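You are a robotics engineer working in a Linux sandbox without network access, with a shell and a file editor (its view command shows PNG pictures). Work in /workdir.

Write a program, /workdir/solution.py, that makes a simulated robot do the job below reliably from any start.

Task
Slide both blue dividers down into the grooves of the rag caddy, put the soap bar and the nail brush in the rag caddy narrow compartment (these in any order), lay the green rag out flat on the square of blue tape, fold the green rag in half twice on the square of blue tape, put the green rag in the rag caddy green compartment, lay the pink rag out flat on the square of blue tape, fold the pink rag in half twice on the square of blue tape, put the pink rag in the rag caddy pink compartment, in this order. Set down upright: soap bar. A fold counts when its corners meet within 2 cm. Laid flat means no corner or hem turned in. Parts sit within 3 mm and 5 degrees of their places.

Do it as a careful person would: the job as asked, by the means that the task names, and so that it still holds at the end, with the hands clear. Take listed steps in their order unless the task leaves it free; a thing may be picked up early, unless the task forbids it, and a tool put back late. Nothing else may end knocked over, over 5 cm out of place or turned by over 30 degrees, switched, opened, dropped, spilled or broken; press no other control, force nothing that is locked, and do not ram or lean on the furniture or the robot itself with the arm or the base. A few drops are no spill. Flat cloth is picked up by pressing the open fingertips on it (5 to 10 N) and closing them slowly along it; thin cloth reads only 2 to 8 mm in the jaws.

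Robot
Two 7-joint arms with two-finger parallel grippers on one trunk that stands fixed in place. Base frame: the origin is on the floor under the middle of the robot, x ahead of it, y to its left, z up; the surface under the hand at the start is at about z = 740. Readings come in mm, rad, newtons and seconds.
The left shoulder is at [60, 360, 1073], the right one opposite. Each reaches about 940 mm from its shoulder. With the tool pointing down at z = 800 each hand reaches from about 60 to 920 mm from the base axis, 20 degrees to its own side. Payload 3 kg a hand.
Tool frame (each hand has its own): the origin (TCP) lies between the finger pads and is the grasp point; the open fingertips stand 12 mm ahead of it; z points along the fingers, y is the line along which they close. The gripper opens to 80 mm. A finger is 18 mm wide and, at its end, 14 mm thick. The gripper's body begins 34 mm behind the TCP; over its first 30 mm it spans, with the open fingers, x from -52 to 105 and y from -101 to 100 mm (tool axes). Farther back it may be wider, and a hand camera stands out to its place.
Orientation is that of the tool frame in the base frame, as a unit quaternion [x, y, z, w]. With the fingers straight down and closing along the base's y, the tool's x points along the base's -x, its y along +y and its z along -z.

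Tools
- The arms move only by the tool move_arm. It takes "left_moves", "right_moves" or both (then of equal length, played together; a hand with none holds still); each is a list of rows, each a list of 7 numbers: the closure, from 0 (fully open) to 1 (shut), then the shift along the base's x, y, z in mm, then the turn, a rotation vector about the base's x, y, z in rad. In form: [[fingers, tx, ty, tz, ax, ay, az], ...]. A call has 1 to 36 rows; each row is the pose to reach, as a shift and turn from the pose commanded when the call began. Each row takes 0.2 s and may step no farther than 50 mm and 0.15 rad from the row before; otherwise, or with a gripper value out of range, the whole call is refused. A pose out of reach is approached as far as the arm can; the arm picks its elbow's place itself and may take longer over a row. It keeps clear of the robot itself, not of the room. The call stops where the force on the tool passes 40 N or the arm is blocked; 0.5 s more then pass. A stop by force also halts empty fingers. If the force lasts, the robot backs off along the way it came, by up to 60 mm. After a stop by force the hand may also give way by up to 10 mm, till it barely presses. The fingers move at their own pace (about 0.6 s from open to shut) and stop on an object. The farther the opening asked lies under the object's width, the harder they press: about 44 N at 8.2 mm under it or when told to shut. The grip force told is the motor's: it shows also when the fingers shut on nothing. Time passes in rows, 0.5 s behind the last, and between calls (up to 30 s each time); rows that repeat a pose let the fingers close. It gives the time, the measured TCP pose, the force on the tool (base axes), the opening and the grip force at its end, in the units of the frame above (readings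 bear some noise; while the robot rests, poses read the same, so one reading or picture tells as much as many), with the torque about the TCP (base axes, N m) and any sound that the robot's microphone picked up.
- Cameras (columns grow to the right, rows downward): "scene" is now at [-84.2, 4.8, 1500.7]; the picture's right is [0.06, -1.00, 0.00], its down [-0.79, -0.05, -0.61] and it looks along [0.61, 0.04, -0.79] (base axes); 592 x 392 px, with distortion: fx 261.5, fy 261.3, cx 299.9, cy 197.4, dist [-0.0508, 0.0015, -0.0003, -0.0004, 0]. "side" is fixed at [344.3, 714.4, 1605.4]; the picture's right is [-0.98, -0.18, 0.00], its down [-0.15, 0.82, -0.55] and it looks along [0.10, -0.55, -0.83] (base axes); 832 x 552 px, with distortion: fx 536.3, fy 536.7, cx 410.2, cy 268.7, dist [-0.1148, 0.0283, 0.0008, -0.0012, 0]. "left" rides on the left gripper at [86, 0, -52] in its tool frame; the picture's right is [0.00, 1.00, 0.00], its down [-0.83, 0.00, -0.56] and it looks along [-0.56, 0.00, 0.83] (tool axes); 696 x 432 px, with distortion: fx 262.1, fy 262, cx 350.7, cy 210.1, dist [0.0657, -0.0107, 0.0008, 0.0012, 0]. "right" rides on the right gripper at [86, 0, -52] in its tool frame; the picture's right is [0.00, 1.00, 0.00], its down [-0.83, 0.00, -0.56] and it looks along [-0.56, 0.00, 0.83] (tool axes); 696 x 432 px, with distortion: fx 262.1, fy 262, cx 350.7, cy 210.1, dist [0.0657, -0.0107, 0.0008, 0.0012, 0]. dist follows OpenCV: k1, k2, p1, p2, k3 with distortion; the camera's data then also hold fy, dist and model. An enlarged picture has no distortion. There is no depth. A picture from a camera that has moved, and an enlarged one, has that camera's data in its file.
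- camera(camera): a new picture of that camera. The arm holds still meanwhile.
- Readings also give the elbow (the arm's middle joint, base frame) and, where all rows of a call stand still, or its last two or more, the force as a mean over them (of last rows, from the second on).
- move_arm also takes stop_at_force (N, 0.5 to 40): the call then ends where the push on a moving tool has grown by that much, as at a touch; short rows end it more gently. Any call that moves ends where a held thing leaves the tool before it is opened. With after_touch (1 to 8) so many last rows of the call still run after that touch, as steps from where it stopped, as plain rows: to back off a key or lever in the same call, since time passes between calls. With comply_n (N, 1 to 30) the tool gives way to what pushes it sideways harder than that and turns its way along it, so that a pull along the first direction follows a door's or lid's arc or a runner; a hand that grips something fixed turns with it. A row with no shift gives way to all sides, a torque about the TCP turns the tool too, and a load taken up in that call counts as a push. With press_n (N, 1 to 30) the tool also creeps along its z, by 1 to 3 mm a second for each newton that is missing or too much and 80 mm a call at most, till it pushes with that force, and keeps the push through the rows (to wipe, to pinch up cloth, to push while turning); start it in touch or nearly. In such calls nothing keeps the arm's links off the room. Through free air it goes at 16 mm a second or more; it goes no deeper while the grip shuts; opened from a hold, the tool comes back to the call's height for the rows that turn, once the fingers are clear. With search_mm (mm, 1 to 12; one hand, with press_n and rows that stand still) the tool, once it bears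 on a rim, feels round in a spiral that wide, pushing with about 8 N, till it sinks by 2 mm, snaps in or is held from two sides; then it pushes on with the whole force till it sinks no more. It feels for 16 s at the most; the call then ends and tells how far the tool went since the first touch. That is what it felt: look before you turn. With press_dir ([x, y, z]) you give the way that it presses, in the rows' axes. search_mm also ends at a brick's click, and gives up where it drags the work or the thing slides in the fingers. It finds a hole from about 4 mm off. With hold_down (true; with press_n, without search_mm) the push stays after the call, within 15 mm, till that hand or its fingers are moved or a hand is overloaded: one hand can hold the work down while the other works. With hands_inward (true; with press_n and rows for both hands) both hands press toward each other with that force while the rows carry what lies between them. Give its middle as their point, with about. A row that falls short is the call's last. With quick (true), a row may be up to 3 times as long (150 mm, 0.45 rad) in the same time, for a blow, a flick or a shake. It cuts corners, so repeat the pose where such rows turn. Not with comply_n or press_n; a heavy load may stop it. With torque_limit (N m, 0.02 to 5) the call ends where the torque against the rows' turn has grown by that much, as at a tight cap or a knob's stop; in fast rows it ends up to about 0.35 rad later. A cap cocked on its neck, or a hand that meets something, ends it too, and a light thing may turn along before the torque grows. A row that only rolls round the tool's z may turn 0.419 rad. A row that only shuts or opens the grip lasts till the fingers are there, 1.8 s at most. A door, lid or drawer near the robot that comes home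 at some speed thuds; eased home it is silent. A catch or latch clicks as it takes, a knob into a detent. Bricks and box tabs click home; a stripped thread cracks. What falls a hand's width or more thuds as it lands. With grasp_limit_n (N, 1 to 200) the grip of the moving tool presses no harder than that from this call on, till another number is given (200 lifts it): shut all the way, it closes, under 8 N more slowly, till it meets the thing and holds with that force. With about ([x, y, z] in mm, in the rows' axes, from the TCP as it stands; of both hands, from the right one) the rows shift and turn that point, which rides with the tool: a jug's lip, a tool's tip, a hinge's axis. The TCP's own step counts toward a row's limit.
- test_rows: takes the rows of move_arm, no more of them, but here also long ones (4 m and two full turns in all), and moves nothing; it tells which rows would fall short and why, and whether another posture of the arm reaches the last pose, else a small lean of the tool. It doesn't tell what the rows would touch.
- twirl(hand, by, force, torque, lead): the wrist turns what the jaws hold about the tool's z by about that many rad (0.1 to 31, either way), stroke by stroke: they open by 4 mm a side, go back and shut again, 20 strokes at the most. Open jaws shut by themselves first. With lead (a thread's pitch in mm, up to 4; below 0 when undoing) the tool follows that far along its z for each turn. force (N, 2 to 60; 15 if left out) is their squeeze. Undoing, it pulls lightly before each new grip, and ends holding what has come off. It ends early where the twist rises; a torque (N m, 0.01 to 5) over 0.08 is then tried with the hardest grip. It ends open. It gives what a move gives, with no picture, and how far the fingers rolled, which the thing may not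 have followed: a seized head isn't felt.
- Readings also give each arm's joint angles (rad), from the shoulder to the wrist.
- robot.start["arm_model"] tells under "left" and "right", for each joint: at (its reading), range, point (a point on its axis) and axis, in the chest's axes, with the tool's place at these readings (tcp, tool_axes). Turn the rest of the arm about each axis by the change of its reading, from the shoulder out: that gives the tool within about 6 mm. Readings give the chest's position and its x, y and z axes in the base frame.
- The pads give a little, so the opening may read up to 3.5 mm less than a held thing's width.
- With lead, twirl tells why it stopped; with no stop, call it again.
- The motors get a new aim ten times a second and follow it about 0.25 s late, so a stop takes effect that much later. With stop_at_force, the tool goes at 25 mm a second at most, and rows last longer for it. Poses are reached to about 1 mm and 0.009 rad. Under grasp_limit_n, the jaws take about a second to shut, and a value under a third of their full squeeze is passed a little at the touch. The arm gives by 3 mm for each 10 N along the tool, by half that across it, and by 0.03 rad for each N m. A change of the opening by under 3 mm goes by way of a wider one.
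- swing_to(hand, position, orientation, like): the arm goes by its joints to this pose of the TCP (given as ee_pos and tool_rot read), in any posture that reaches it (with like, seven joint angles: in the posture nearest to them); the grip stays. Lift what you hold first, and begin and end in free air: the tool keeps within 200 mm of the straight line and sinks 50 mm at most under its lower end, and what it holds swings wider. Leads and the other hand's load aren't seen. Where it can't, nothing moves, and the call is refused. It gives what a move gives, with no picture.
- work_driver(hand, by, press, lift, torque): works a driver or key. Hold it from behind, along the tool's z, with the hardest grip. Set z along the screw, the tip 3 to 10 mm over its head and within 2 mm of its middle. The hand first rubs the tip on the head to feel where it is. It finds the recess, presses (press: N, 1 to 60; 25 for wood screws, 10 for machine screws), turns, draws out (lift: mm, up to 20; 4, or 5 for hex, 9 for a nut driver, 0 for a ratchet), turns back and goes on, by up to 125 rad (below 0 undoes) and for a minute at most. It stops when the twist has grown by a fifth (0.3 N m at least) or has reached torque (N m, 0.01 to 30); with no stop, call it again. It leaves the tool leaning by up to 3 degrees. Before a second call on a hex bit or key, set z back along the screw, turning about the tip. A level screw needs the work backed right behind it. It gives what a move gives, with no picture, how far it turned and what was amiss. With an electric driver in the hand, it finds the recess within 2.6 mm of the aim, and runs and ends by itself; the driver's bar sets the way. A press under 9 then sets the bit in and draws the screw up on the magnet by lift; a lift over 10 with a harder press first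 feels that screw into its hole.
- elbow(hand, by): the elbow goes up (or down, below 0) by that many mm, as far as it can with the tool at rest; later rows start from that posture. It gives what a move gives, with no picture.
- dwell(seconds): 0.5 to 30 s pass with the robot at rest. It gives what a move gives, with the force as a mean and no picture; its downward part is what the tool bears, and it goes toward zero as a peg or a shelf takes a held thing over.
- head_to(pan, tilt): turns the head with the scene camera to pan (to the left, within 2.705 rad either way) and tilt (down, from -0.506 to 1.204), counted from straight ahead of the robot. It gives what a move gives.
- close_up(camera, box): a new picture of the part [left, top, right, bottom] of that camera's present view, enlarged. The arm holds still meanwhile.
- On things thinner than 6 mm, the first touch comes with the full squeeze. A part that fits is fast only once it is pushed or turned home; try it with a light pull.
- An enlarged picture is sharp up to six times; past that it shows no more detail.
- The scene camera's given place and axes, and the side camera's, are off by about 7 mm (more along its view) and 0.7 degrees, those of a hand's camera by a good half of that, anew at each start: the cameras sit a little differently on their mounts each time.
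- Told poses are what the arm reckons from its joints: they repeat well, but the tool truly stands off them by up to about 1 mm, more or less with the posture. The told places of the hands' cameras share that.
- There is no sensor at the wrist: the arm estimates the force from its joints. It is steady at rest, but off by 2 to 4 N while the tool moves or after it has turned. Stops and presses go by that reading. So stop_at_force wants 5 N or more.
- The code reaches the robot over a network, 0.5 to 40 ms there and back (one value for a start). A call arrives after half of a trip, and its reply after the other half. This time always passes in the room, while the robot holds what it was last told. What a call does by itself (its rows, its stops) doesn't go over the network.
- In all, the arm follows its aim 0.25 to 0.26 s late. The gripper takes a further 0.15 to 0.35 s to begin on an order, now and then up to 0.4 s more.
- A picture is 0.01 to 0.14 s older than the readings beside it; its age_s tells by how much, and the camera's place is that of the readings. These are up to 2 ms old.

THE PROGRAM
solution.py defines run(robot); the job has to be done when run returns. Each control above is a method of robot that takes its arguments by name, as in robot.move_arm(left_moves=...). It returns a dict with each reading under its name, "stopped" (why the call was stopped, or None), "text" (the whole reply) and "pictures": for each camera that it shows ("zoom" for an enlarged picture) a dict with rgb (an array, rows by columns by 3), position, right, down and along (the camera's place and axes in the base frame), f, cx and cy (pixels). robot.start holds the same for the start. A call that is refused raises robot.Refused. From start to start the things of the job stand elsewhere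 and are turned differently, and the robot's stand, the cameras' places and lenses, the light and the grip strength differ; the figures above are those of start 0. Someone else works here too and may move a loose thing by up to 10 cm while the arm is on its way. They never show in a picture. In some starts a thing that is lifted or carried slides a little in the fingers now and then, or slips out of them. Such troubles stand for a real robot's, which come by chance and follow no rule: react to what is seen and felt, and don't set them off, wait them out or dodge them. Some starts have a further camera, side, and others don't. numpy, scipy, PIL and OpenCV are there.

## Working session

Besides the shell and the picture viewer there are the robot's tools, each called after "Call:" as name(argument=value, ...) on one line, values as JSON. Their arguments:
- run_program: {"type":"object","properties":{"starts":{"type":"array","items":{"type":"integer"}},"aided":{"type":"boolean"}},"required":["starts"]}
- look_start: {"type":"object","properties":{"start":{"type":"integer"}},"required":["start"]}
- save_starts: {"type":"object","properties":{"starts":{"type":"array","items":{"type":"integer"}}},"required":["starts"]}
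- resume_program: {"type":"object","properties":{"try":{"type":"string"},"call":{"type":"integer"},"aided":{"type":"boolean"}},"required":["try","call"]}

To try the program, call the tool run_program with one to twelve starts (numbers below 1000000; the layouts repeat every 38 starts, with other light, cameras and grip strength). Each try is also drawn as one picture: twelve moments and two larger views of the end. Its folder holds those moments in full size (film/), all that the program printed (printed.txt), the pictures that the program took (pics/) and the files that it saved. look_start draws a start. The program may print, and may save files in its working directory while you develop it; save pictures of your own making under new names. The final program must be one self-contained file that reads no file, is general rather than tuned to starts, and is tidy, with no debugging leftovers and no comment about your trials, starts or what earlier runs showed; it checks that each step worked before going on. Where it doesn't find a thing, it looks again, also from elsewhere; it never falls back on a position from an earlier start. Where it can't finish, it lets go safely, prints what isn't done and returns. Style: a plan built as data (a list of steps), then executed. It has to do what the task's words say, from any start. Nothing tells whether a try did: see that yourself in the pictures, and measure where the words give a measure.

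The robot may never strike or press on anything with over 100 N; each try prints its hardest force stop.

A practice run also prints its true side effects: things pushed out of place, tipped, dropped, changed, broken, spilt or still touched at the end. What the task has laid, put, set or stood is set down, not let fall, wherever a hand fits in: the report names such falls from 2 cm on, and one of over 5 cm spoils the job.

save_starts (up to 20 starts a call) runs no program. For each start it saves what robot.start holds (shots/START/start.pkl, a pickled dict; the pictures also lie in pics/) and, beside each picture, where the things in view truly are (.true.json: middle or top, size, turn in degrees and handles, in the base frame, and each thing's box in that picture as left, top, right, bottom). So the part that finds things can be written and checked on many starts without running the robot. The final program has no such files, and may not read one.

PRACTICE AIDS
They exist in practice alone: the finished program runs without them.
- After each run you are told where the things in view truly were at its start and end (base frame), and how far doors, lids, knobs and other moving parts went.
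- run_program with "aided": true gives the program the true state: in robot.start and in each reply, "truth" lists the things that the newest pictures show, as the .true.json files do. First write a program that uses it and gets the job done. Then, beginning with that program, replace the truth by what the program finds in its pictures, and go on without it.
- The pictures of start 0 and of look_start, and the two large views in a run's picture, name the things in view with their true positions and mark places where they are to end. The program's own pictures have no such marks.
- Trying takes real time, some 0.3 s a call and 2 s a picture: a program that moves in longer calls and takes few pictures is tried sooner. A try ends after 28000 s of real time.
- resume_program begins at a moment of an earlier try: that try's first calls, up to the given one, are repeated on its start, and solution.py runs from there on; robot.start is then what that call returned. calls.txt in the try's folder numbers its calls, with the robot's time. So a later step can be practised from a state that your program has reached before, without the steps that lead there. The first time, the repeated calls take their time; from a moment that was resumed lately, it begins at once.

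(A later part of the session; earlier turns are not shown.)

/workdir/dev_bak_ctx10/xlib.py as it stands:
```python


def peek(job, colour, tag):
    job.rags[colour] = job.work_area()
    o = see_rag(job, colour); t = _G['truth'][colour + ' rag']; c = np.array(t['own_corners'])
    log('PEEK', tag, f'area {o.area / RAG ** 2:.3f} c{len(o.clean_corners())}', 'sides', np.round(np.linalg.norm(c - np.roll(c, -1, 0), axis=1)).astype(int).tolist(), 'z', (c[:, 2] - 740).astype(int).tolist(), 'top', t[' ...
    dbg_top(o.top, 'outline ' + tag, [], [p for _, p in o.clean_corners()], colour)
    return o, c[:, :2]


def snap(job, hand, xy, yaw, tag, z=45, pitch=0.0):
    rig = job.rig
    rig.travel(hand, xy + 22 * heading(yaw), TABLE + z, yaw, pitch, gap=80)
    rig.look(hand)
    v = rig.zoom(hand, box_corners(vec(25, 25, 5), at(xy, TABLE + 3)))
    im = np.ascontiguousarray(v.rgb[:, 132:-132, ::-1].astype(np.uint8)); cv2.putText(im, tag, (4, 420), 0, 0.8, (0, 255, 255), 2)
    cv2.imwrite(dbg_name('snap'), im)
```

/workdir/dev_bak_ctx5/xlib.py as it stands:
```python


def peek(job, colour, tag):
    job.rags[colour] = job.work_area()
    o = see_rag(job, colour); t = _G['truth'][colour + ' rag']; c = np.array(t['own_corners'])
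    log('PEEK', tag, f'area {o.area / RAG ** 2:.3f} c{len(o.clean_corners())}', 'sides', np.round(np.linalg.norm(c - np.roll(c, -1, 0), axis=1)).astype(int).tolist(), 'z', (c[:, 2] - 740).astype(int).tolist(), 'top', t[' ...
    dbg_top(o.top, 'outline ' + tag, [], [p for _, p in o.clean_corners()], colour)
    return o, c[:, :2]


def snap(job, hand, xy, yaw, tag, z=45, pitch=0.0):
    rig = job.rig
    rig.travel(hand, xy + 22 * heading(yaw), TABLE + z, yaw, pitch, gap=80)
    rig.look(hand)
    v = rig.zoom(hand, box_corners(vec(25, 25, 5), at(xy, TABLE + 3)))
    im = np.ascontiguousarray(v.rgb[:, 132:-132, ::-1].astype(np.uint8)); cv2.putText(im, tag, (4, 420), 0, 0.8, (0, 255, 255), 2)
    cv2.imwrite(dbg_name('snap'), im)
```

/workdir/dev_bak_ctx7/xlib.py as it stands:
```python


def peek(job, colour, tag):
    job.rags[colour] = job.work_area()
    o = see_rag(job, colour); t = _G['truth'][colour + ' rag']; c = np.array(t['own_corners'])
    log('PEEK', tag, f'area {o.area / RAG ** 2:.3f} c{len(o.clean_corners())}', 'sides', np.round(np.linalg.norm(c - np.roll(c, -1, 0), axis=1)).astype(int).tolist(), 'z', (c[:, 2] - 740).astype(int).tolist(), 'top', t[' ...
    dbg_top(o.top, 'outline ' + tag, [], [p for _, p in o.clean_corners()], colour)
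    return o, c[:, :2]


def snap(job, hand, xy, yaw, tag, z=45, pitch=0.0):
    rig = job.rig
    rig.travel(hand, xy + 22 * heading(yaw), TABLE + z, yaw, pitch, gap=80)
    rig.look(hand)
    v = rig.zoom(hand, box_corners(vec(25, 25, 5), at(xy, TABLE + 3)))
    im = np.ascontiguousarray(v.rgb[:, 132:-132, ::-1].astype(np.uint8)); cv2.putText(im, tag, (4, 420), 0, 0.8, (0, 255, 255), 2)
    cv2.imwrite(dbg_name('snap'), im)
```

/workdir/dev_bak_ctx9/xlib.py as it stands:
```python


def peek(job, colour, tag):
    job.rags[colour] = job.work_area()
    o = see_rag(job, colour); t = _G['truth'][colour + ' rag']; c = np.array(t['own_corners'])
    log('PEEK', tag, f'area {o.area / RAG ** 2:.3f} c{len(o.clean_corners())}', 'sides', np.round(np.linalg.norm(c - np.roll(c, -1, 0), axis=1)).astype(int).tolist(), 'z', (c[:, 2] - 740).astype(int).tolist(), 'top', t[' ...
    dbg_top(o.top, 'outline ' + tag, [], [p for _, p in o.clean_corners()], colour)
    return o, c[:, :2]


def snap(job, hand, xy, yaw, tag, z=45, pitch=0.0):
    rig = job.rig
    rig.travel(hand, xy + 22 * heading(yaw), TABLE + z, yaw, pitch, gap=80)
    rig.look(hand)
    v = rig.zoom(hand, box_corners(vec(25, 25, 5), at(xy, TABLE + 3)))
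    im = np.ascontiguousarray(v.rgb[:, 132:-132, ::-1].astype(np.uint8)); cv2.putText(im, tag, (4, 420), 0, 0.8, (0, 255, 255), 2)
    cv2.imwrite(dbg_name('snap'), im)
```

```bash
cd /workdir/dev; cat rs.sh res.sh; ./rs.sh 079 080 081 082 083 084 085 086 087 089 090 091 092 | cut -c1-220; sed -n '1,60p' xlib.py
```

```text
#!/bin/bash
cd /workdir/runs; for n in "$@"; do r=$(ls -d ${n}_*); echo "== $r"; grep -E "variant| strip \[|pinched \[|hung|open |down|pressed|widths|SINGLE|INVERTED|OVER|STOP|strays|Trace|Error|Dropped" $r/log.txt | cut -d' ' -f3- | cut -c1-170 | sed 's/, /,/g'; done
#!/bin/bash
cd /workdir/dev; e=$1; shift; python3 mkres.py "$@" > res_run.py; python3 build.py p1_base.py dbg.py p2_rig.py p3_fit.py p4_cal.py p5_slide.py p6_parts.py p6_recover.py $(ls p7_*.py p8_*.py 2>/dev/null) xlib.py $e res_run.py; python3 lint.py
== 079_start2
variant {'push': 5.5}
strip [[-1,131,8],[-7,131,5],[-12,-131,1],[-5,-132,8]] top 761.0
pressed0 | l F[-1.5  1.2  2.5] T-0.38 roll -0.0084 w80.0 at [-115.7   -2.6] | r F[ 2.9 -1.6  0.3] T0.18 roll -0.0068 w80.0 at [-26.   -2.7]
pressed1 | l F[-0.1  2.4 17.3] T-0.02 roll -0.0065 w80.0 at [-115.3   -4.3] | r F[-3.  -3.3 24.7] T0.52 roll -0.0001 w80.0 at [-24.9  -2.9]
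pressed2 | l F[-0.5  2.7 16.8] T-0.16 roll -0.0045 w80.0 at [-115.3   -4.3] | r F[-3.8 -3.3 23.7] T-0.08 roll 0.0035 w79.6 at [-24.5  -2.2]
pressed2 | l F[-1.3  2.2 18.3] T0.10 roll -0.0069 w80.0 at [-115.2   -4.3] | r F[-4.1 -3.1 23.4] T-0.07 roll 0.0039 w79.6 at [-24.5  -2.2]
pressed2 | l F[-1.  3. 18.] T0.02 roll -0.0069 w80.0 at [-115.2   -4.3] | r F[-4.1 -2.1 21.7] T0.08 roll 0.0018 w79.6 at [-24.4  -2.2]
widths | l F[ 4.6 -2.  16.6] T-0.27 roll -0.0152 w3.2 at [-114.3   -5. ] | r F[-0.6 -0.7 21.7] T0.12 roll 0.0027 w6.3 at [-23.6  -0.6]
pinched [[1,93,7],[-10,96,6],[-10,-92,1],[-2,-93,9]] top 771.0
hung [[6,-4,28],[-31,-2,1],[-21,-19,23],[-14,-25,26]] top 883.0
open [[4,45,1],[-32,10,1],[-18,28,2],[-12,27,11]] top 769.0
INVERTED green spread 50.2 [[508,-109,741],[472,-144,741],[486,-126,742],[492,-127,751]] top 769.0 open 0.27
== 080_start2
variant {'off': (-3,-3),'rise': 4}
strip [[-1,131,8],[-7,131,5],[-12,-131,1],[-5,-132,8]] top 761.0
pressed0 | l F[-1.5  0.8  2.3] T-0.33 roll -0.0045 w80.0 at [-115.8   -2.7] | r F[ 2.7 -1.2  0.8] T0.25 roll -0.0025 w80.0 at [-26.   -2.7]
pressed1 | l F[ 0.   0.9 14.3] T-0.01 roll -0.0026 w80.0 at [-115.3   -4. ] | r F[-2.  -2.6 17.9] T0.44 roll -0.0005 w80.0 at [-24.9  -2.4]
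pressed2 | l F[-0.5  1.3 14.3] T-0.09 roll -0.0010 w80.0 at [-115.3   -4. ] | r F[-2.  -1.7 17.1] T0.15 roll 0.0015 w79.8 at [-25.   -2.4]
pressed2 | l F[-0.5  0.9 14.7] T0.04 roll -0.0045 w80.0 at [-115.4   -4. ] | r F[-2.5 -2.4 17.8] T-0.14 roll 0.0050 w79.8 at [-24.8  -2.3]
widths | l F[-0.4  3.  15.8] T-0.21 roll -0.0061 w29.1 at [-114.8   -4.2] | r F[ 1.4  0.1 15.2] T0.06 roll 0.0061 w29.3 at [-24.1  -1.1]
widths | l F[ 0.6 -0.3  2.6] T-0.36 roll -0.0108 w3.6 at [-115.6   -3.3] | r F[ 0.6 -0.5 -1.6] T0.25 roll 0.0202 w4.8 at [-25.8  -2.8]
pinched [[-16,117,8],[-23,115,6],[-12,-95,1],[-4,-97,9]] top 772.0
hung [[-20,12,3],[-29,9,4],[-20,-21,29],[-11,-28,34]] top 888.0
open [[-24,10,1],[-33,4,1],[-18,27,2],[-9,26,10]] top 773.0
INVERTED green spread 33.8 [[480,-144,741],[471,-150,741],[486,-127,742],[495,-128,750]] top 773.0 open 0.28
== 081_start2
variant {'off': (-3,-3),'rise': 10,'half': 24}
strip [[-1,131,8],[-7,131,5],[-12,-131,1],[-5,-132,8]] top 761.0
pressed0 | l F[-1.3  1.5  2.1] T-0.38 roll -0.0069 w80.0 at [-115.9   -2.8] | r F[ 2.8 -1.1  0.4] T0.27 roll -0.0044 w80.0 at [-26.   -2.7]
pressed1 | l F[ 0.2  0.6 12. ] T-0.02 roll -0.0046 w80.0 at [-115.4   -4.2] | r F[-0.9 -1.8 18.6] T0.58 roll -0.0001 w80.0 at [-25.2  -3. ]
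pressed2 | l F[-0.6  1.6 12.4] T-0.13 roll -0.0046 w80.0 at [-115.4   -4.2] | r F[-2.1 -2.2 16.6] T-0.03 roll 0.0039 w79.6 at [-25.1  -2.5]
pressed2 | l F[-0.6  1.3 13.2] T-0.03 roll -0.0085 w80.0 at [-115.4   -4.1] | r F[-2.1 -2.1 16.9] T-0.02 roll 0.0039 w79.6 at [-25.1  -2.5]
widths | l F[ 0.4  2.3 13.4] T-0.17 roll -0.0104 w22.8 at [-115.1   -3.9] | r F[ 2.2  0.8 14.9] T0.06 roll 0.0101 w23.2 at [-24.2  -1.1]
widths | l F[1.7 0.9 1.9] T-0.47 roll -0.0104 w3.4 at [-115.1   -3.1] | r F[ 0.3 -1.9 -2.3] T0.18 roll 0.0179 w10.8 at [-25.9  -3. ]
pinched [[-5,105,8],[-12,105,5],[-15,-99,1],[-6,-98,9]] top 777.0
hung [[-5,-5,8],[-20,-6,6],[-14,-22,28],[-7,-29,35]] top 887.0
open [[-9,14,1],[-21,8,1],[-13,25,4],[-5,29,11]] top 768.0
INVERTED green spread 28.2 [[495,-140,741],[483,-146,741],[491,-129,744],[499,-125,751]] top 768.0 open 0.27
== 082_start2
variant {'gap': 62,'half': 24}
strip [[-1,131,8],[-7,131,5],[-12,-131,1],[-5,-132,8]] top 761.0
pressed0 | l F[-1.3  1.8  2.5] T-0.43 roll -0.0088 w62.3 at [-114.    -0.1] | r F[ 2.2 -1.7  0.8] T0.18 roll -0.0049 w62.1 at [-24.2   0.9]
pressed1 | l F[ 0.4  0.  12.1] T-0.15 roll -0.0026 w61.8 at [-113.1   -1.5] | r F[-0.7 -2.1 16.3] T0.45 roll -0.0005 w62.1 at [-22.5  -0.1]
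pressed2 | l F[-0.7  0.2 13.1] T0.02 roll -0.0042 w61.9 at [-113.1   -1.6] | r F[-1.7 -1.6 18.1] T0.04 roll 0.0035 w62.1 at [-22.5  -0. ]
widths | l F[-1.6  2.7 14.7] T-0.27 roll -0.0081 w23.2 at [-112.8   -1.1] | r F[ 0.5  1.4 13.2] T0.18 roll 0.0054 w24.3 at [-22.    1.5]
widths | l F[2.1 0.3 3.9] T-0.36 roll -0.0163 w3.2 at [-113.1    0.5] | r F[ 0.7 -1.5  1.9] T0.20 roll 0.0096 w11.0 at [-23.4  -0.3]
pinched [[-3,108,8],[-9,108,6],[-13,-108,1],[-6,-109,9]] top 768.0
hung [[-2,-7,23],[-25,-9,9],[-19,-28,27],[-10,-36,30]] top 893.0
open [[-5,19,1],[-25,0,1],[-14,17,3],[-9,12,12]] top 765.0
INVERTED green spread 27.6 [[499,-135,741],[479,-154,741],[490,-137,743],[495,-142,752]] top 765.0 open 0.27
== 083_start2
variant {'gap': 52,'half': 20}
strip [[-1,131,8],[-7,131,5],[-12,-131,1],[-5,-132,8]] top 761.0
pressed0 | l F[-1.4  1.3  2. ] T-0.37 roll -0.0045 w51.7 at [-113.4    0. ] | r F[ 2.7 -1.2  0.3] T0.25 roll -0.0044 w52.1 at [-24.4   0.5]
pressed1 | l F[-0.1  1.3 12.1] T-0.07 roll -0.0026 w51.9 at [-113.9   -0.8] | r F[-0.6 -1.5 15.4] T0.59 roll -0.0021 w52.2 at [-22.9  -0. ]
pressed2 | l F[-1.2  4.3 13.6] T-0.04 roll -0.0069 w52.1 at [-113.9   -0.9] | r F[-2.2 -1.2 16.2] T0.04 roll 0.0070 w51.9 at [-22.5   0.5]
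widths | l F[ 2.3  4.4 14.2] T-0.45 roll -0.0108 w19.4 at [-113.7   -1.1] | r F[-1.4  0.8 13.4] T0.32 roll 0.0153 w19.9 at [-22.    1.5]
widths | l F[ 0.9 -0.7  1.4] T-0.31 roll -0.0088 w3.2 at [-114.1   -0.4] | r F[ 1.1 -1.5  0.2] T0.15 roll 0.0199 w4.6 at [-23.8   0.1]
pinched [[10,104,6],[-2,112,6],[-17,-117,1],[-13,-116,9]] top 767.0
hung [[19,16,45],[-17,-7,16],[-24,-22,14],[-16,-27,25]] top 893.0
open [[23,47,1],[-25,2,1],[-24,-2,2],[-15,4,10]] top 777.0
INVERTED green spread 67.9 [[527,-107,741],[479,-152,741],[480,-156,742],[489,-150,750]] top 777.0 open 0.28
== 084_start2
variant {'gap': 58,'half': 20,'off': (2,2)}
strip [[-1,131,8],[-7,131,5],[-12,-131,1],[-5,-132,8]] top 761.0
pressed0 | l F[-0.9  2.1  2.3] T-0.46 roll -0.0041 w58.3 at [-113.9    2.1] | r F[ 2.8 -1.4  0.8] T0.22 roll -0.0025 w58.1 at [-24.1   2.1]
pressed1 | l F[-0.4  1.6 12. ] T-0.22 roll -0.0026 w58.1 at [-113.4    0.4] | r F[-1.  -2.2 16.7] T0.43 roll -0.0005 w58.1 at [-22.9   2.5]
pressed2 | l F[-1.3  0.5 13.1] T0.01 roll -0.0049 w58.1 at [-113.3    0.5] | r F[-2.2 -2.3 16.3] T0.07 roll 0.0051 w57.8 at [-22.7   3. ]
widths | l F[ 2.5  4.6 13.4] T-0.40 roll -0.0108 w19.9 at [-112.7    1.8] | r F[ 1.4  2.5 11.9] T0.36 roll 0.0087 w20.1 at [-22.    3.7]
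widths | l F[ 1.5 -2.   4.1] T-0.32 roll -0.0148 w3.8 at [-113.7    1.8] | r F[ 0.8 -1.6  2.9] T0.23 roll 0.0132 w4.0 at [-23.6   2.5]
pinched [[-4,111,7],[-14,113,6],[-23,-104,1],[-16,-105,9]] top 770.0
hung [[-8,-18,26],[-27,-15,14],[-27,-27,28],[-18,-33,32]] top 895.0
open [[-8,22,1],[-29,3,1],[-27,16,5],[-18,14,12]] top 769.0
INVERTED green spread 28.3 [[496,-132,741],[475,-151,741],[477,-138,745],[486,-140,752]] top 769.0 open 0.27
== 085_start2
variant {'seed': (32,0,2.5)}
strip [[-1,131,8],[-7,131,5],[-12,-131,1],[-5,-132,8]] top 761.0
widths seed [2.1,5.1]
open seeded [[-3,133,8],[-9,133,6],[-12,-129,1],[-6,-128,7]] top 763.0
pressed0 | l F[ 0.7 -0.3  0.5] T-0.31 roll -0.0159 w79.6 at [-114.    -0.1] | r F[ 1.  -0.7  0.3] T0.30 roll 0.0136 w80.0 at [-23.6  -0. ]
pressed1 | l F[-0.9  3.8 14.5] T0.07 roll -0.0026 w80.0 at [-113.9   -0.9] | r F[-2.3 -1.1 15.5] T-0.08 roll 0.0031 w79.8 at [-23.    0.2]
widths | l F[ 0.2  3.1 14.7] T-0.11 roll -0.0061 w26.8 at [-113.7   -0.9] | r F[ 1.5  2.1 12.8] T0.21 roll 0.0091 w26.4 at [-22.    1.7]
widths | l F[1.4 0.  1.2] T-0.34 roll -0.0097 w3.4 at [-114.     0.1] | r F[ 1.2 -0.6  5.1] T0.34 roll 0.0148 w8.6 at [-23.5  -0. ]
pinched [[-1,94,8],[-7,95,6],[-6,-95,1],[-1,-94,8]] top 779.0
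hung [[-3,-2,26],[-12,-5,25],[-15,-23,23],[-7,-30,31]] top 895.0
open [[1,37,1],[-7,30,1],[-8,25,3],[0,31,12]] top 769.0
INVERTED green spread 15.1 [[505,-117,741],[497,-124,741],[496,-129,743],[504,-123,752]] top 769.0 open 0.26
== 086_start2
variant {'seed': (44,0,3.5)}
strip [[-1,131,8],[-7,131,5],[-12,-131,1],[-5,-132,8]] top 761.0
widths seed [7.0,8.2]
open seeded [[12,120,2],[-9,135,7],[-7,-124,1],[5,-119,7]] top 766.0
pressed0 | l F[-2.2  0.6  2.8] T-0.41 roll -0.0206 w79.6 at [-114.2    0.6] | r F[ 1.1  0.7 -0.4] T0.39 roll 0.0191 w79.4 at [-23.5   0.4]
pressed1 | l F[ 1.8  3.5 12.6] T-0.06 roll -0.0104 w79.6 at [-112.8   -1.1] | r F[-2.4 -1.4 15.6] T-0.31 roll 0.0003 w79.4 at [-23.2   0.5]
pressed2 | l F[ 1.4  4.1 13.6] T-0.07 roll -0.0104 w79.6 at [-112.8   -1.1] | r F[-2.6 -1.4 15.8] T-0.02 roll -0.0012 w79.4 at [-23.2   0.4]
widths | l F[ 5.5  1.3 13.4] T0.01 roll -0.0121 w26.4 at [-112.7   -0.7] | r F[ 0.1  0.3 12.6] T0.19 roll -0.0009 w26.4 at [-22.7   1.1]
widths | l F[0.4 1.8 1.2] T-0.49 roll -0.0171 w7.4 at [-113.6   -0.6] | r F[ 1.4 -0.3  2.5] T0.27 roll 0.0007 w6.5 at [-24.4  -0.2]
pinched [[16,80,3],[-6,100,7],[-12,-101,1],[4,-92,7]] top 772.0
hung [[1,-13,17],[-17,-12,13],[-19,-24,15],[3,-30,36]] top 887.0
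open [[-2,22,1],[-22,15,1],[-19,12,3],[5,29,7]] top 772.0
INVERTED green spread 31.0 [[502,-132,741],[482,-139,741],[485,-142,743],[509,-125,747]] top 772.0 open 0.28
== 087_start2
variant {'seed': (30,0,2.5),'off': (-3,-3)}
strip [[-1,131,8],[-7,131,5],[-12,-131,1],[-5,-132,8]] top 761.0
widths seed [2.7,2.9]
open seeded [[3,124,6],[-9,130,7],[-15,-134,1],[-1,-126,6]] top 765.0
pressed0 | l F[-1.4  0.3  3.3] T-0.40 roll -0.0147 w80.0 at [-113.6   -3.3] | r F[ 1.2  0.8 -1.4] T0.45 roll 0.0152 w80.0 at [-24.2  -2.9]
pressed1 | l F[ 0.2  3.5 11.2] T-0.03 roll -0.0049 w80.0 at [-114.2   -3.6] | r F[-2.5 -2.1 16.9] T-0.04 roll 0.0027 w79.8 at [-23.1  -2.5]
widths | l F[ 0.9  1.4 13.1] T-0.12 roll -0.0148 w26.8 at [-113.8   -3.7] | r F[-0.7  0.4 15.9] T0.12 roll 0.0070 w27.4 at [-22.   -1.9]
widths | l F[0.6 3.  4.3] T-0.66 roll -0.0171 w3.6 at [-114.    -3.5] | r F[1.2 0.  2.6] T0.32 roll 0.0159 w6.5 at [-24.1  -3.2]
pinched [[4,95,7],[-6,98,6],[-21,-108,1],[-4,-97,7]] top 772.0
hung [[-9,-2,15],[-18,-4,14],[-27,-17,16],[-9,-25,33]] top 888.0
open [[-10,21,1],[-16,17,1],[-23,16,6],[-5,30,9]] top 770.0
INVERTED green spread 23.0 [[494,-133,741],[488,-137,741],[481,-138,746],[499,-124,749]] top 770.0 open 0.27
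== 089_start2
variant {'seed': (30,9,2.5),'off': (-3,-3)}
strip [[-1,131,8],[-7,131,5],[-12,-131,1],[-5,-132,8]] top 761.0
   STOP in row 1 (left hand): the held thing left the tool; the commanded p
widths seed [8.4,9.9]
open seeded [[2,128,7],[-7,132,6],[-13,-131,1],[0,-125,6]] top 765.0
pressed0 | l F[-0.5 -0.1  1.6] T-0.36 roll -0.0171 w80.0 at [-112.1   -3.8] | r F[ 1.5 -0.9  0.1] T0.32 roll 0.0071 w79.6 at [-22.9  -0.4]
pressed1 | l F[-1.4  5.6 13.6] T-0.06 roll -0.0077 w80.0 at [-114.4   -3.8] | r F[-2.7 -1.8 15.6] T0.09 roll 0.0009 w79.6 at [-23.1  -1.8]
widths | l F[-4.4  3.2 18.2] T-0.05 roll -0.0159 w26.8 at [-113.6   -3.5] | r F[-0.8 -1.  14.5] T0.13 roll 0.0051 w27.2 at [-21.8  -1.4]
widths | l F[ 2.5 -0.4  2.3] T-0.21 roll -0.0140 w8.9 at [-113.6   -3.2] | r F[-1.1 -2.   0.9] T0.14 roll 0.0051 w7.0 at [-24.2  -3.1]
pinched [[7,96,6],[-1,99,6],[-12,-104,1],[2,-96,8]] top 771.0
hung [[1,-3,19],[-10,-4,16],[-20,-16,17],[-3,-24,35]] top 889.0
open [[-1,26,1],[-8,21,1],[-14,19,6],[4,36,8]] top 774.0
INVERTED green spread 24.8 [[503,-128,741],[496,-133,741],[490,-135,746],[508,-118,748]] top 774.0 open 0.26
== 090_start2
variant {'lead': 50,'off': -2}
open seeded [[-11,128,8],[-17,126,5],[-22,-130,1],[-15,-132,8]] top 766.0
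widths [3.6,7.0]
pinched [[9,85,9],[2,86,6],[-11,-95,1],[-3,-96,8]] top 772.0
open [[11,37,1],[3,31,1],[-14,27,6],[-6,28,15]] top 776.0
INVERTED green spread 27.4 [[515,-117,741],[507,-123,741],[490,-127,746],[498,-126,755]] top 776.0 open 0.24
== 091_start2
variant {'seed': (30,46),'off': -2}
widths seed [4.4,3.4]
open seeded [[7,132,8],[-1,132,5],[-21,-128,1],[-15,-127,7]] top 762.0
widths [4.2,4.2]
pinched [[-1,103,8],[-8,103,5],[-27,-104,1],[-17,-96,8]] top 775.0
open [[-13,22,1],[-23,15,1],[-32,13,6],[-19,27,12]] top 777.0
INVERTED green spread 21.6 [[491,-132,741],[481,-139,741],[472,-141,746],[485,-127,752]] top 777.0 open 0.27
== 092_start2
variant {'lead': 30,'off': 2}
open seeded [[-19,125,8],[-25,124,6],[-33,-129,1],[-27,-131,9]] top 766.0
widths [3.6,11.0]
pinched [[-6,93,8],[-13,93,5],[-13,-102,1],[-6,-102,9]] top 770.0
open [[-11,42,1],[-22,34,1],[-9,17,1],[-8,11,7]] top 769.0
INVERTED green spread 31.7 [[493,-112,741],[482,-120,741],[495,-137,741],[496,-143,747]] top 769.0 open 0.27

def variant(count):
    import os
    try:
        n = int(open('/workdir/dev/counter').read()); open('/workdir/dev/counter', 'w').write(str(n + 1))
    except Exception as e:
        log('no counter', type(e).__name__); n = int.from_bytes(os.urandom(2), 'big')
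    return n % count


def corners_now(job, colour):
    job.rig.look('scene')
    return np.array(_G['truth'][colour + ' rag']['own_corners'])


def shot(job, tag, centre, half=(110, 170, 120), camera='scene'):
    rig = job.rig
    v = rig.zoom(camera, box_corners(vec(*half), centre))
    im = np.ascontiguousarray(v.rgb[..., ::-1].astype(np.uint8)); cv2.putText(im, tag, (4, im.shape[0] - 8), 0, 0.9, (0, 255, 255), 2)
    cv2.imwrite(dbg_name('shot'), im)


def hand_shot(job, hand, tag):
    v = job.rig.look(hand)
    im = np.ascontiguousarray(v.rgb[..., ::-1].astype(np.uint8)); cv2.putText(im, tag, (4, im.shape[0] - 8), 0, 0.9, (0, 255, 255), 2)
    cv2.imwrite(dbg_name('shot'), im)
    return v


def tell(tag, colour, pose):
    c = np.array(_G['truth'][colour + ' rag']['own_corners'])
    own = to_own(pose, c) - (0, 0, TABLE)
    log(tag, own.round().astype(int).tolist(), 'top', _G['truth'][colour + ' rag']['top_z'])
    return own


def zigzag(job, colour, depth=42, gap=56, push=2.0, arc=0.5, back=6, wide=60, shots=True):
    rig, hem = job.rig, hem_of_strip(job.outline, colour)
    insets = {"left": -108.0, "right": -20.0}
    yaws = {"left": 0.0, "right": math.pi}
    rig.look('scene'); own = tell('strip', colour, hem)
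    held = np.argsort(own[:, 1])[:2]; tail = np.argsort(own[:, 1])[2:]
    end = own[held, :2].mean(axis=0)
    pinch(rig, {h: (to_world(hem, vec(insets[h], end[1] + depth)), yaws[h] + hem[2]) for h in HANDS}, gap, -0.38, push, (2.0, 20))
    hand_shot(job, 'right', 'pinched'); tell('pinched', colour, hem)
    x, y = hem[0], job.square[1] - 50
    hang = RAG - depth
    carry(rig, {h: [height(TABLE + 60, pace=25), Aim((x + insets[h], y - 20, TABLE + hang + 20), yaws[h], pace=35),
                    Aim((None, y - 70, None), gentle=True)] for h in HANDS}, rest=2)
    hand_shot(job, 'right', 'hung'); tell('hung', colour, vec(x, y - 70, 0))
    ramp = ((-70, hang + 5), (30, hang - 45), (HALF + 25, HALF - depth + 15))
    carry(rig, {h: [Aim((None, y + dy, TABLE + dz), pace=30) for dy, dz in ramp] for h in HANDS}, rest=1)
    views = [hand_shot(job, h, 'tail') for h in HANDS]; keep(views, 'tail')
    own = tell('tail', colour, vec(x, y, 0))
    goal = own[tail, :2].mean(axis=0) + (x, y) - (end[0], -depth)
    reach = HALF - depth
    path = [(reach, reach + 12)] + [(reach * (1 - s), 12 + reach * ((1 - arc) * (1 - s) + arc * math.sqrt(1 - s * s))) for s in (0.35, 0.7)]
    carry(rig, {h: [Aim((goal[0] + insets[h], goal[1] + dy, TABLE + 12 + dz - 8), pace=20) for dy, dz in path] for h in HANDS}, rest=1)
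    hand_shot(job, 'right', 'over'); own = tell('over', colour, vec(x, y, 0))
    goal = own[tail, :2].mean(axis=0) + (x, y) - (end[0], -depth)
```

```bash
cd /workdir/dev; cat dbg.py | cut -c1-200
```

```text
import time, pickle
_log = open('log.txt', 'w')
_arms = open('arms.txt', 'w')
_G = {'n': 0, 'truth': {}, 'clock': 0, 'calls': 0}
np.set_printoptions(precision=1, suppress=True, linewidth=200)
def log(*a):
    print(f"{_G['clock']:.0f}s c{_G['calls']}", *a, file=_log, flush=True)
class Cap(BaseException): pass
def dbg_reply(rig, control, reply):
    if reply.get('clock', 0) > _G.get('cap', 1e9): log('CAP'); print('CAP'); raise Cap
    _G['calls'] += 1
    _G['clock'] = reply.get('clock', _G['clock'])
    if reply.get('stopped'): log('   STOP', reply['stopped'][8:75])
    extra = [l for l in reply['text'].split('\n') if control == 'move_arm' and not l.startswith(('clock', 'left_', 'right_', 'chest', 'head', 'left joints', 'right joints', 'stopped', 'hardest', 'stop
    if extra: log('   TEXT', ' | '.join(extra)[:220])
    dbg_truth(reply)
    if control in ('move_arm', 'elbow', 'swing_to'):
        print(_G['calls'], control, *[f"{h[0]} {rig.place(h).round().astype(int).tolist()} e{np.round(reply[h + '_elbow']).astype(int).tolist()} s{rig.arms[h].elbow(rig.joints(h))[1]:.0f} q{rig.joints
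def dbg_truth(reply):
    if reply.get('truth'):
        _G['truth'].pop('dividers', None) if any(t['name'] == 'divider' for t in reply['truth']) else None
        for t in reply['truth']:
            if t['name'] == 'divider': _G['truth'].setdefault('dividers', []).append(t)
            else: _G['truth'][t['name']] = t
def tpose(name):
    t = _G['truth'].get(name)
    return vec(*(t.get('centre') or t['top'])[:2], math.radians(t['yaw'])) if t else None
def dbg_pose(tag, name, *poses):
    t = tpose(name)
    log(tag, name, _G.get('fit'), *[np.r_[p[:2], math.degrees(p[2])] if t is None else np.r_[p[:2] - t[:2], math.degrees(wrap(p[2] - t[2]))] for p in poses])
def dbg_box(tag, name, placed):
    ts = _G['truth'].get('dividers', []) if name == 'divider' else [_G['truth'][name]] if name in _G['truth'] else []
    t = min(ts, key=lambda t: norm(t['centre'] - placed[:3, 3])) if ts else None
    log(tag, name, _G.get('fit'), placed[:3, 3], 'tilt', round(math.degrees(math.acos(min(1, placed[2, 2]))), 1), *(['err', placed[:3, 3] - t['centre'], 'true tilt', t['tilt']] if t else []))
def say(rig, tag, *hands):
    log(tag, *[f"| {h[0]} p{rig.place(h)} y{math.degrees(rig.state(h)[3]):.1f} F{rig.force(h)} w{rig.width(h)}" for h in hands or HANDS])
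def true_rag(colour):
    t = _G['truth'].get(colour + ' rag')
    if not t: return None
    c = np.array(t['own_corners'])
    log('      TRUE', colour, c.astype(int).tolist(), 'sides', np.round(np.linalg.norm(c - np.roll(c, -1, 0), axis=1)).astype(int).tolist(), 'open', t['lies_open'], 'top', t['top_z'])
    return c
def dbg_top(top, tag, lines=(), dots=(), colour=None):
    im = np.ascontiguousarray(np.clip(top.rgb * top.seen[..., None], 0, 255).astype(np.uint8)[::-1, ::-1, ::-1])
    def px(P):
        c = top.cells(np.array(P)); return np.rint(np.stack([top.seen.shape[1] - 1 - c[..., 1], top.seen.shape[0] - 1 - c[..., 0]], -1)).astype(np.int32)
    for l in lines: cv2.polylines(im, [px(l)], True, (255, 255, 255), 1)
    for d in dots: cv2.circle(im, tuple(px(d).tolist()), 4, (0, 0, 255), -1)
    t = _G['truth'].get(str(colour) + ' rag')
    for i, c in enumerate(t['own_corners'] if t else []):
        cv2.circle(im, tuple(px(c).tolist()), 3, (0, 0, 0), 1); cv2.putText(im, str(i), tuple((px(c) + 4).tolist()), 0, 0.45, (0, 0, 0))
    _G['n'] += 1
    cv2.putText(im, f"{_G['n']} {tag}", (4, im.shape[0] - 6), 0, 0.6, (0, 255, 255), 2)
    cv2.imwrite(f"d{_G['n']:02d}_{tag.split()[0]}.jpg", im)
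def keep(views, tag, **more):
    out = [dict(rgb=v.rgb.astype(np.uint8), camera=v.camera, view=dict(position=v.place, right=v.axes[0], down=v.axes[1], along=v.axes[2], f=v.focal[0], fy=v.focal[1], cx=v.centre[0], cy=v.centre[1], 
    _G['n'] += 1
    pickle.dump(out, open(f"k{_G['n']:02d}_{tag}.pkl", 'wb'))
def dbg_state(job):
    rig = job.rig
    st = dict(fix={k: v.tolist() for k, v in rig.fix.items()}, wood={k: v.tolist() for k, v in rig.wood.items()}, gap=rig.gap,
              square=None if job.square is None else job.square.tolist(), things=[(None if t.pose is None else t.pose.tolist(), None if t.home is None else t.home.tolist()) for t in (job.caddy, job.bo
    _G.setdefault('states', {})[_G['calls']] = st
    pickle.dump(_G['states'], open('states.pkl', 'wb'))
def dbg_name(tag, ext='jpg'):
    _G['n'] += 1
    return f"d{_G['n']:02d}_{tag}.{ext}"
def dbg_outline(o, colour, corners, hems):
    c = true_rag(colour)
    cc = [k.point for k in o.corners() if k.flaw < 1]
    err = [] if c is None else [np.round(min((p - k[:2] for k in c), key=norm)).astype(int).tolist() for p in cc]
    log(f'OUTLINE area {o.area / RAG ** 2:.3f} corners {len(cc)} err {err} hems {len(hems)} flat {corners is not None}')
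    dbg_top(o.top, f'outline {o.area / RAG ** 2:.2f} h{len(hems)}', [], cc, colour)
    pickle.dump(dict(rgb=o.top.rgb.astype(np.uint8), tint=o.top.tint.astype(np.float16), low=o.top.low, truth=c, colour=colour), open(f"d{_G['n']:02d}_top.pkl", 'wb'))
def dbg_scan(profiles, fit, colour):
    tr = []
    for p in profiles:
        if p.truth:
            k = np.array(p.truth['own_corners']); tr.append(to_own(p.pose, k[np.argmin(k[:, 2])]))
    log('SCAN length', round(HANG_Z - fit.x[2]), 'tip', fit.x, 'miss', np.abs(fit.fun).max().round(1), *(['true', np.mean(tr, 0), np.ptp(tr, axis=0), 'corner drops', np.sort(HANG_Z - k[:, 2]).astype(i
    ims = []
    for p in profiles:
        im = np.ascontiguousarray(np.clip(p.rgb, 0, 255).astype(np.uint8)[::-1, :, ::-1])
        cv2.drawContours(im, cv2.findContours(p.mask[::-1].astype(np.uint8), cv2.RETR_EXTERNAL, cv2.CHAIN_APPROX_NONE)[0], -1, (255, 255, 255), 1)
        ims.append(im[:, 70:-70])
    im = np.zeros((300, 200, 3), np.uint8)
    for dz, col in ((56, (0, 0, 200)), (36, (0, 160, 0)), (17, (255, 80, 0))):
        for c in section(profiles, fit.x, dz): cv2.circle(im, (int(100 + c[0]), int(150 - c[1])), 1, col, -1)
    for e, w in hems_of(section(profiles, fit.x, 56)): cv2.line(im, (int(100 + e[0]), int(150 - e[1])), (int(100 + e[0] + 20 * w[0]), int(150 - e[1] - 20 * w[1])), (255, 255, 255))
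    cv2.circle(im, (100, 150), 2, (0, 255, 255), -1); cv2.circle(im, (int(100 + fit.x[0]), int(150 - fit.x[1])), 2, (255, 255, 255), -1)
    name = dbg_name('scan'); cv2.imwrite(name, np.hstack(ims + [im]))
    pickle.dump([{k: (v.astype(np.uint8) if k == 'rgb' else v) for k, v in p.__dict__.items()} for p in profiles], open(name[:-3] + 'pkl', 'wb'))
def dbg_took(rig, free, colour, before, profile, goal, miss):
    after = rig.look(free); t = _G['truth'].get(colour + ' rag')
    log('TOOK', free, 'w', rig.width(free), 'miss', miss, 'off', rig.place(free) - goal, 'corners at', np.sort(np.linalg.norm(np.array(t['own_corners']) - rig.place(free), axis=1)).astype(int) if t el
    ims = [cv2.resize(v.rgb[::-1, 150:-150, ::-1].astype(np.uint8), (275, 300)) for v in (before, after)]
    cv2.imwrite(dbg_name('took'), np.hstack([np.ascontiguousarray(np.clip(profile.rgb, 0, 255).astype(np.uint8)[::-1, 70:-70, ::-1])] + ims))
def dbg_side(rig, middle):
    v = rig.zoom('scene', box_corners(vec(10, 200, 160), middle - (0, 0, 130)))
    cv2.imwrite(dbg_name('spread'), v.rgb[..., ::-1].astype(np.uint8))
def dbg_corner(colour, before, after):
    t = _G['truth'].get(colour + ' rag')
    if t: log('   corner err scene', *[min((p - np.array(k[:2]) for k in t['own_corners']), key=norm) for p in (before, after)])
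def dbg_spread(tag, colour, pose=None, own=(0, 0)):
    t = _G['truth'].get(colour + ' rag')
    if not t: return
    c = np.array(t['own_corners']); c = c if pose is None else to_own(pose, c) - (*own, TABLE)
    c = c[np.argsort(c[:, 2])]
    log(tag, colour, 'spread', np.linalg.norm(c[:, None] - c[None], axis=2).max().round(1), c.round().astype(int).tolist(), 'top', t['top_z'], 'open', t['lies_open'])
def dbg_strip(o, colour, pose, own, sides):
    t = _G['truth'].get(colour + ' rag')
    if t:
        c = to_own(pose, np.array(t['own_corners'])) - (0, sides.mean(), TABLE); c = c[np.lexsort((c[:, 2], c[:, 1] > 0))]
        log('FOLD1 miss', c[1] - c[0], c[3] - c[2], 'corners', c.round().astype(int).tolist(), 'top', t['top_z'])
    log('   strip slant', round(pose[2], 3), 'x', np.percentile(own[:, 0], (0.5, 99.5)), 'y', np.ptp(sides).round(1), 'area', round(o.area / RAG ** 2, 3))
    dbg_top(o.top, 'strip', [], [], colour)
    pickle.dump(dict(rgb=o.top.rgb.astype(np.uint8), tint=o.top.tint.astype(np.float16), low=o.top.low, step=o.top.step, truth=t, colour=colour), open(f"d{_G['n']:02d}_strip.pkl", 'wb'))
def dbg_pack(o, colour):
    ex, ey = o.extent(vec(1, 0)), o.extent(vec(0, 1))
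    dbg_spread('FOLD2', colour, vec(ex[1], ey[0], 0))
    log('   pack', np.ptp(ex).round(1), np.ptp(ey).round(1), 'area', round(o.area / RAG ** 2, 3))
    dbg_top(o.top, 'pack', [], [], colour)
    pickle.dump(dict(rgb=o.top.rgb.astype(np.uint8), tint=o.top.tint.astype(np.float16), low=o.top.low, step=o.top.step, truth=_G['truth'].get(colour + ' rag'), colour=colour), open(f"d{_G['n']:02d}_p
def dbg_drop(job, hold):
    if not _G.get('drops'): return
    rng = _G.setdefault('rng', np.random.default_rng(int(abs(job.rig.robot.start['left_ee_pos'][0] * 10))))
    _G.setdefault('which', [job.dividers[rng.integers(2)], (job.brush, job.soap)[rng.integers(2)]])
    part = hold.part
    if part not in _G['which']: return
    _G['which'].remove(part)
    hold.lift()
    own = (0, GROOVES[job.dividers.index(part)]) if part.half is DIVIDER else (0, NARROW)
    goal = part.standing(job.caddy.pose, own, 0 if part.half is DIVIDER else QUARTER)
    share = rng.choice([0.0, 0.3, 0.5, 0.8, 1.0])
    here = job.rig.state('left'); there = hold.aim(goal, 72).after(here)
    s = here + share * (there - here)
    hold.go(Aim(s[:3], s[3], rng.uniform(-0.3, 0.3), rng.uniform(-0.25, 0.25)))
    job.rig.go('left', Aim(gap=60), rest=2)
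    log('DELIBERATE', part.name, share)
    raise Dropped
def dbg_found(part, placed, strength, sights):
    ts = _G['truth'].get('dividers', []) if part.name == 'divider' else [_G['truth'][part.name]] if part.name in _G['truth'] else []
    t = min(ts, key=lambda t: norm(t['centre'] - placed[:3, 3])) if ts else None
    long = placed[:3, int(np.argmax(part.half))]
    log('FOUND', part.name, round(strength, 2), placed[:3, 3], 'up', placed[2, :3].round(2).tolist(), 'yaw', round(math.degrees(bearing(long))), *(['err', placed[:3, 3] - t['centre'], 'true yaw', t['y
    ims = []
    for view, picture in sights:
        im = np.ascontiguousarray(view.rgb[..., ::-1].astype(np.uint8)); c = np.rint(view.project(carried(placed, box_corners(part.half)))).astype(int)
        for i, j in itertools.combinations(range(8), 2):
            if i ^ j in (1, 2, 4): cv2.line(im, tuple(c[i].tolist()), tuple(c[j].tolist()), (0, 0, 255), 1)
        ims.append(im[:, 100:-100])
    cv2.imwrite(dbg_name('found'), np.vstack([np.hstack(ims[:2]), np.hstack(ims[2:])]))
    keep([v for v, _ in sights], 'found', part=part.name, caddy=_G['job'].caddy.pose, board=_G['job'].board.pose, square=_G['job'].square)
def dbg_end(job):
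    for colour in MATS: dbg_spread('END', colour, job.caddy.pose, (0, MATS[colour]))
```

```bash
cd /workdir/runs; ls 085_start2 085_start2/pics; cat 085_start2/calls.txt | tail -32 | cut -c1-110; sed -n '/^def inv3/,/^def inv4/p' ../dev/xlib.py | tail -16
```

```text
085_start2:
arms.txt
calls.txt
d01_strip.jpg
d01_strip.pkl
d02_shot.jpg
d03_shot.jpg
d04_shot.jpg
d05_shot.jpg
d06_shot.jpg
d07_shot.jpg
film
film.png
log.txt
pics
printed.txt
solution.py
states.pkl

085_start2/pics:
213_zoom.json
213_zoom.png
214_scene.json
214_scene.png
215_zoom.json
215_zoom.png
216_scene.json
216_scene.png
221_right.json
221_right.png
225_right.json
225_right.png
228_right.json
228_right.png
231_right.json
231_right.png
233_right.json
233_right.png
238_right.json
238_right.png
166 323.6 s move_arm
167 326.1 s move_arm
168 328.8 s move_arm
169 330.0 s move_arm
170 331.5 s move_arm
171 335.1 s move_arm
172 336.8 s swing_to
173 338.4 s swing_to
174 338.4 s close_up
175 338.5 s camera
176 338.5 s close_up
177 338.6 s camera
178 345.2 s move_arm
179 347.4 s move_arm
180 348.3 s move_arm
181 353.8 s move_arm
182 353.8 s camera
183 355.5 s move_arm
184 357.8 s move_arm
185 357.8 s camera
186 359.8 s move_arm
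187 363.1 s move_arm
188 363.1 s camera
189 365.3 s move_arm
190 370.8 s move_arm
191 370.8 s camera
192 374.0 s move_arm
193 374.0 s camera
194 377.5 s move_arm
195 378.6 s move_arm
196 381.0 s move_arm
197 381.0 s camera
    rig.move({h: [Aim(gap=0, rows=rows)] for h in HANDS}, rest=int(rows > 1))
    state('widths')
    hand_shot(job, 'right', 'pinched'); tell('pinched', colour, hem)
    y = job.square[1] - 15; top = 148 - (gap - 56) / 2
    carry(rig, {h: [height(TABLE + 60, pace=25), height(TABLE + top, pace=35),
                    Aim((hem[0] + insets[h], y - 130, None), yaws[h], roll=-SIGN[h] * pre, pace=30)] for h in HANDS}, rest=2)
    hand_shot(job, 'right', 'hung'); tell('hung', colour, vec(hem[0], y - 130, 0))
    ramp = ((-130, top - 14, pre), (20, top - 46, pre), (80, 70 - (gap - 56) / 4, pre), (*end, last))
    carry(rig, {h: [Aim((None, y + dy, TABLE + dz), roll=-SIGN[h] * roll, pace=25) for dy, dz, roll in ramp] for h in HANDS})
    rig.move({h: [Aim(gap=24)] for h in HANDS})
    rig.move({h: [Aim((None, y + end[0] + 40, TABLE + 55), pace=12), height(TABLE + 90, roll=0, pace=20)] for h in HANDS})
    hand_shot(job, 'right', 'open'); tell('open', colour, vec(hem[0], y, 0))
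    dbg_spread('INVERTED', colour)


def inv4(job, colour, push=3.5, off=0, pre=0.5, insets=(-114.0, -24.0), end=(125, 34), gain=0.04, half=28, rise=3, lead=None, seed=None):
```

```bash
cd /workdir/runs; python3 - <<'E'
import cv2, numpy as np, glob
ims=[]
for r in ('085','087','089','086'):
    fs=sorted(glob.glob(f'{r}_start2/pics/*_right.png'))
    ims.append(np.hstack([cv2.imread(f) for f in fs[-2:]]))
cv2.imwrite('/tmp/m.png', np.vstack(ims))
E
```

```text
(no output)
```

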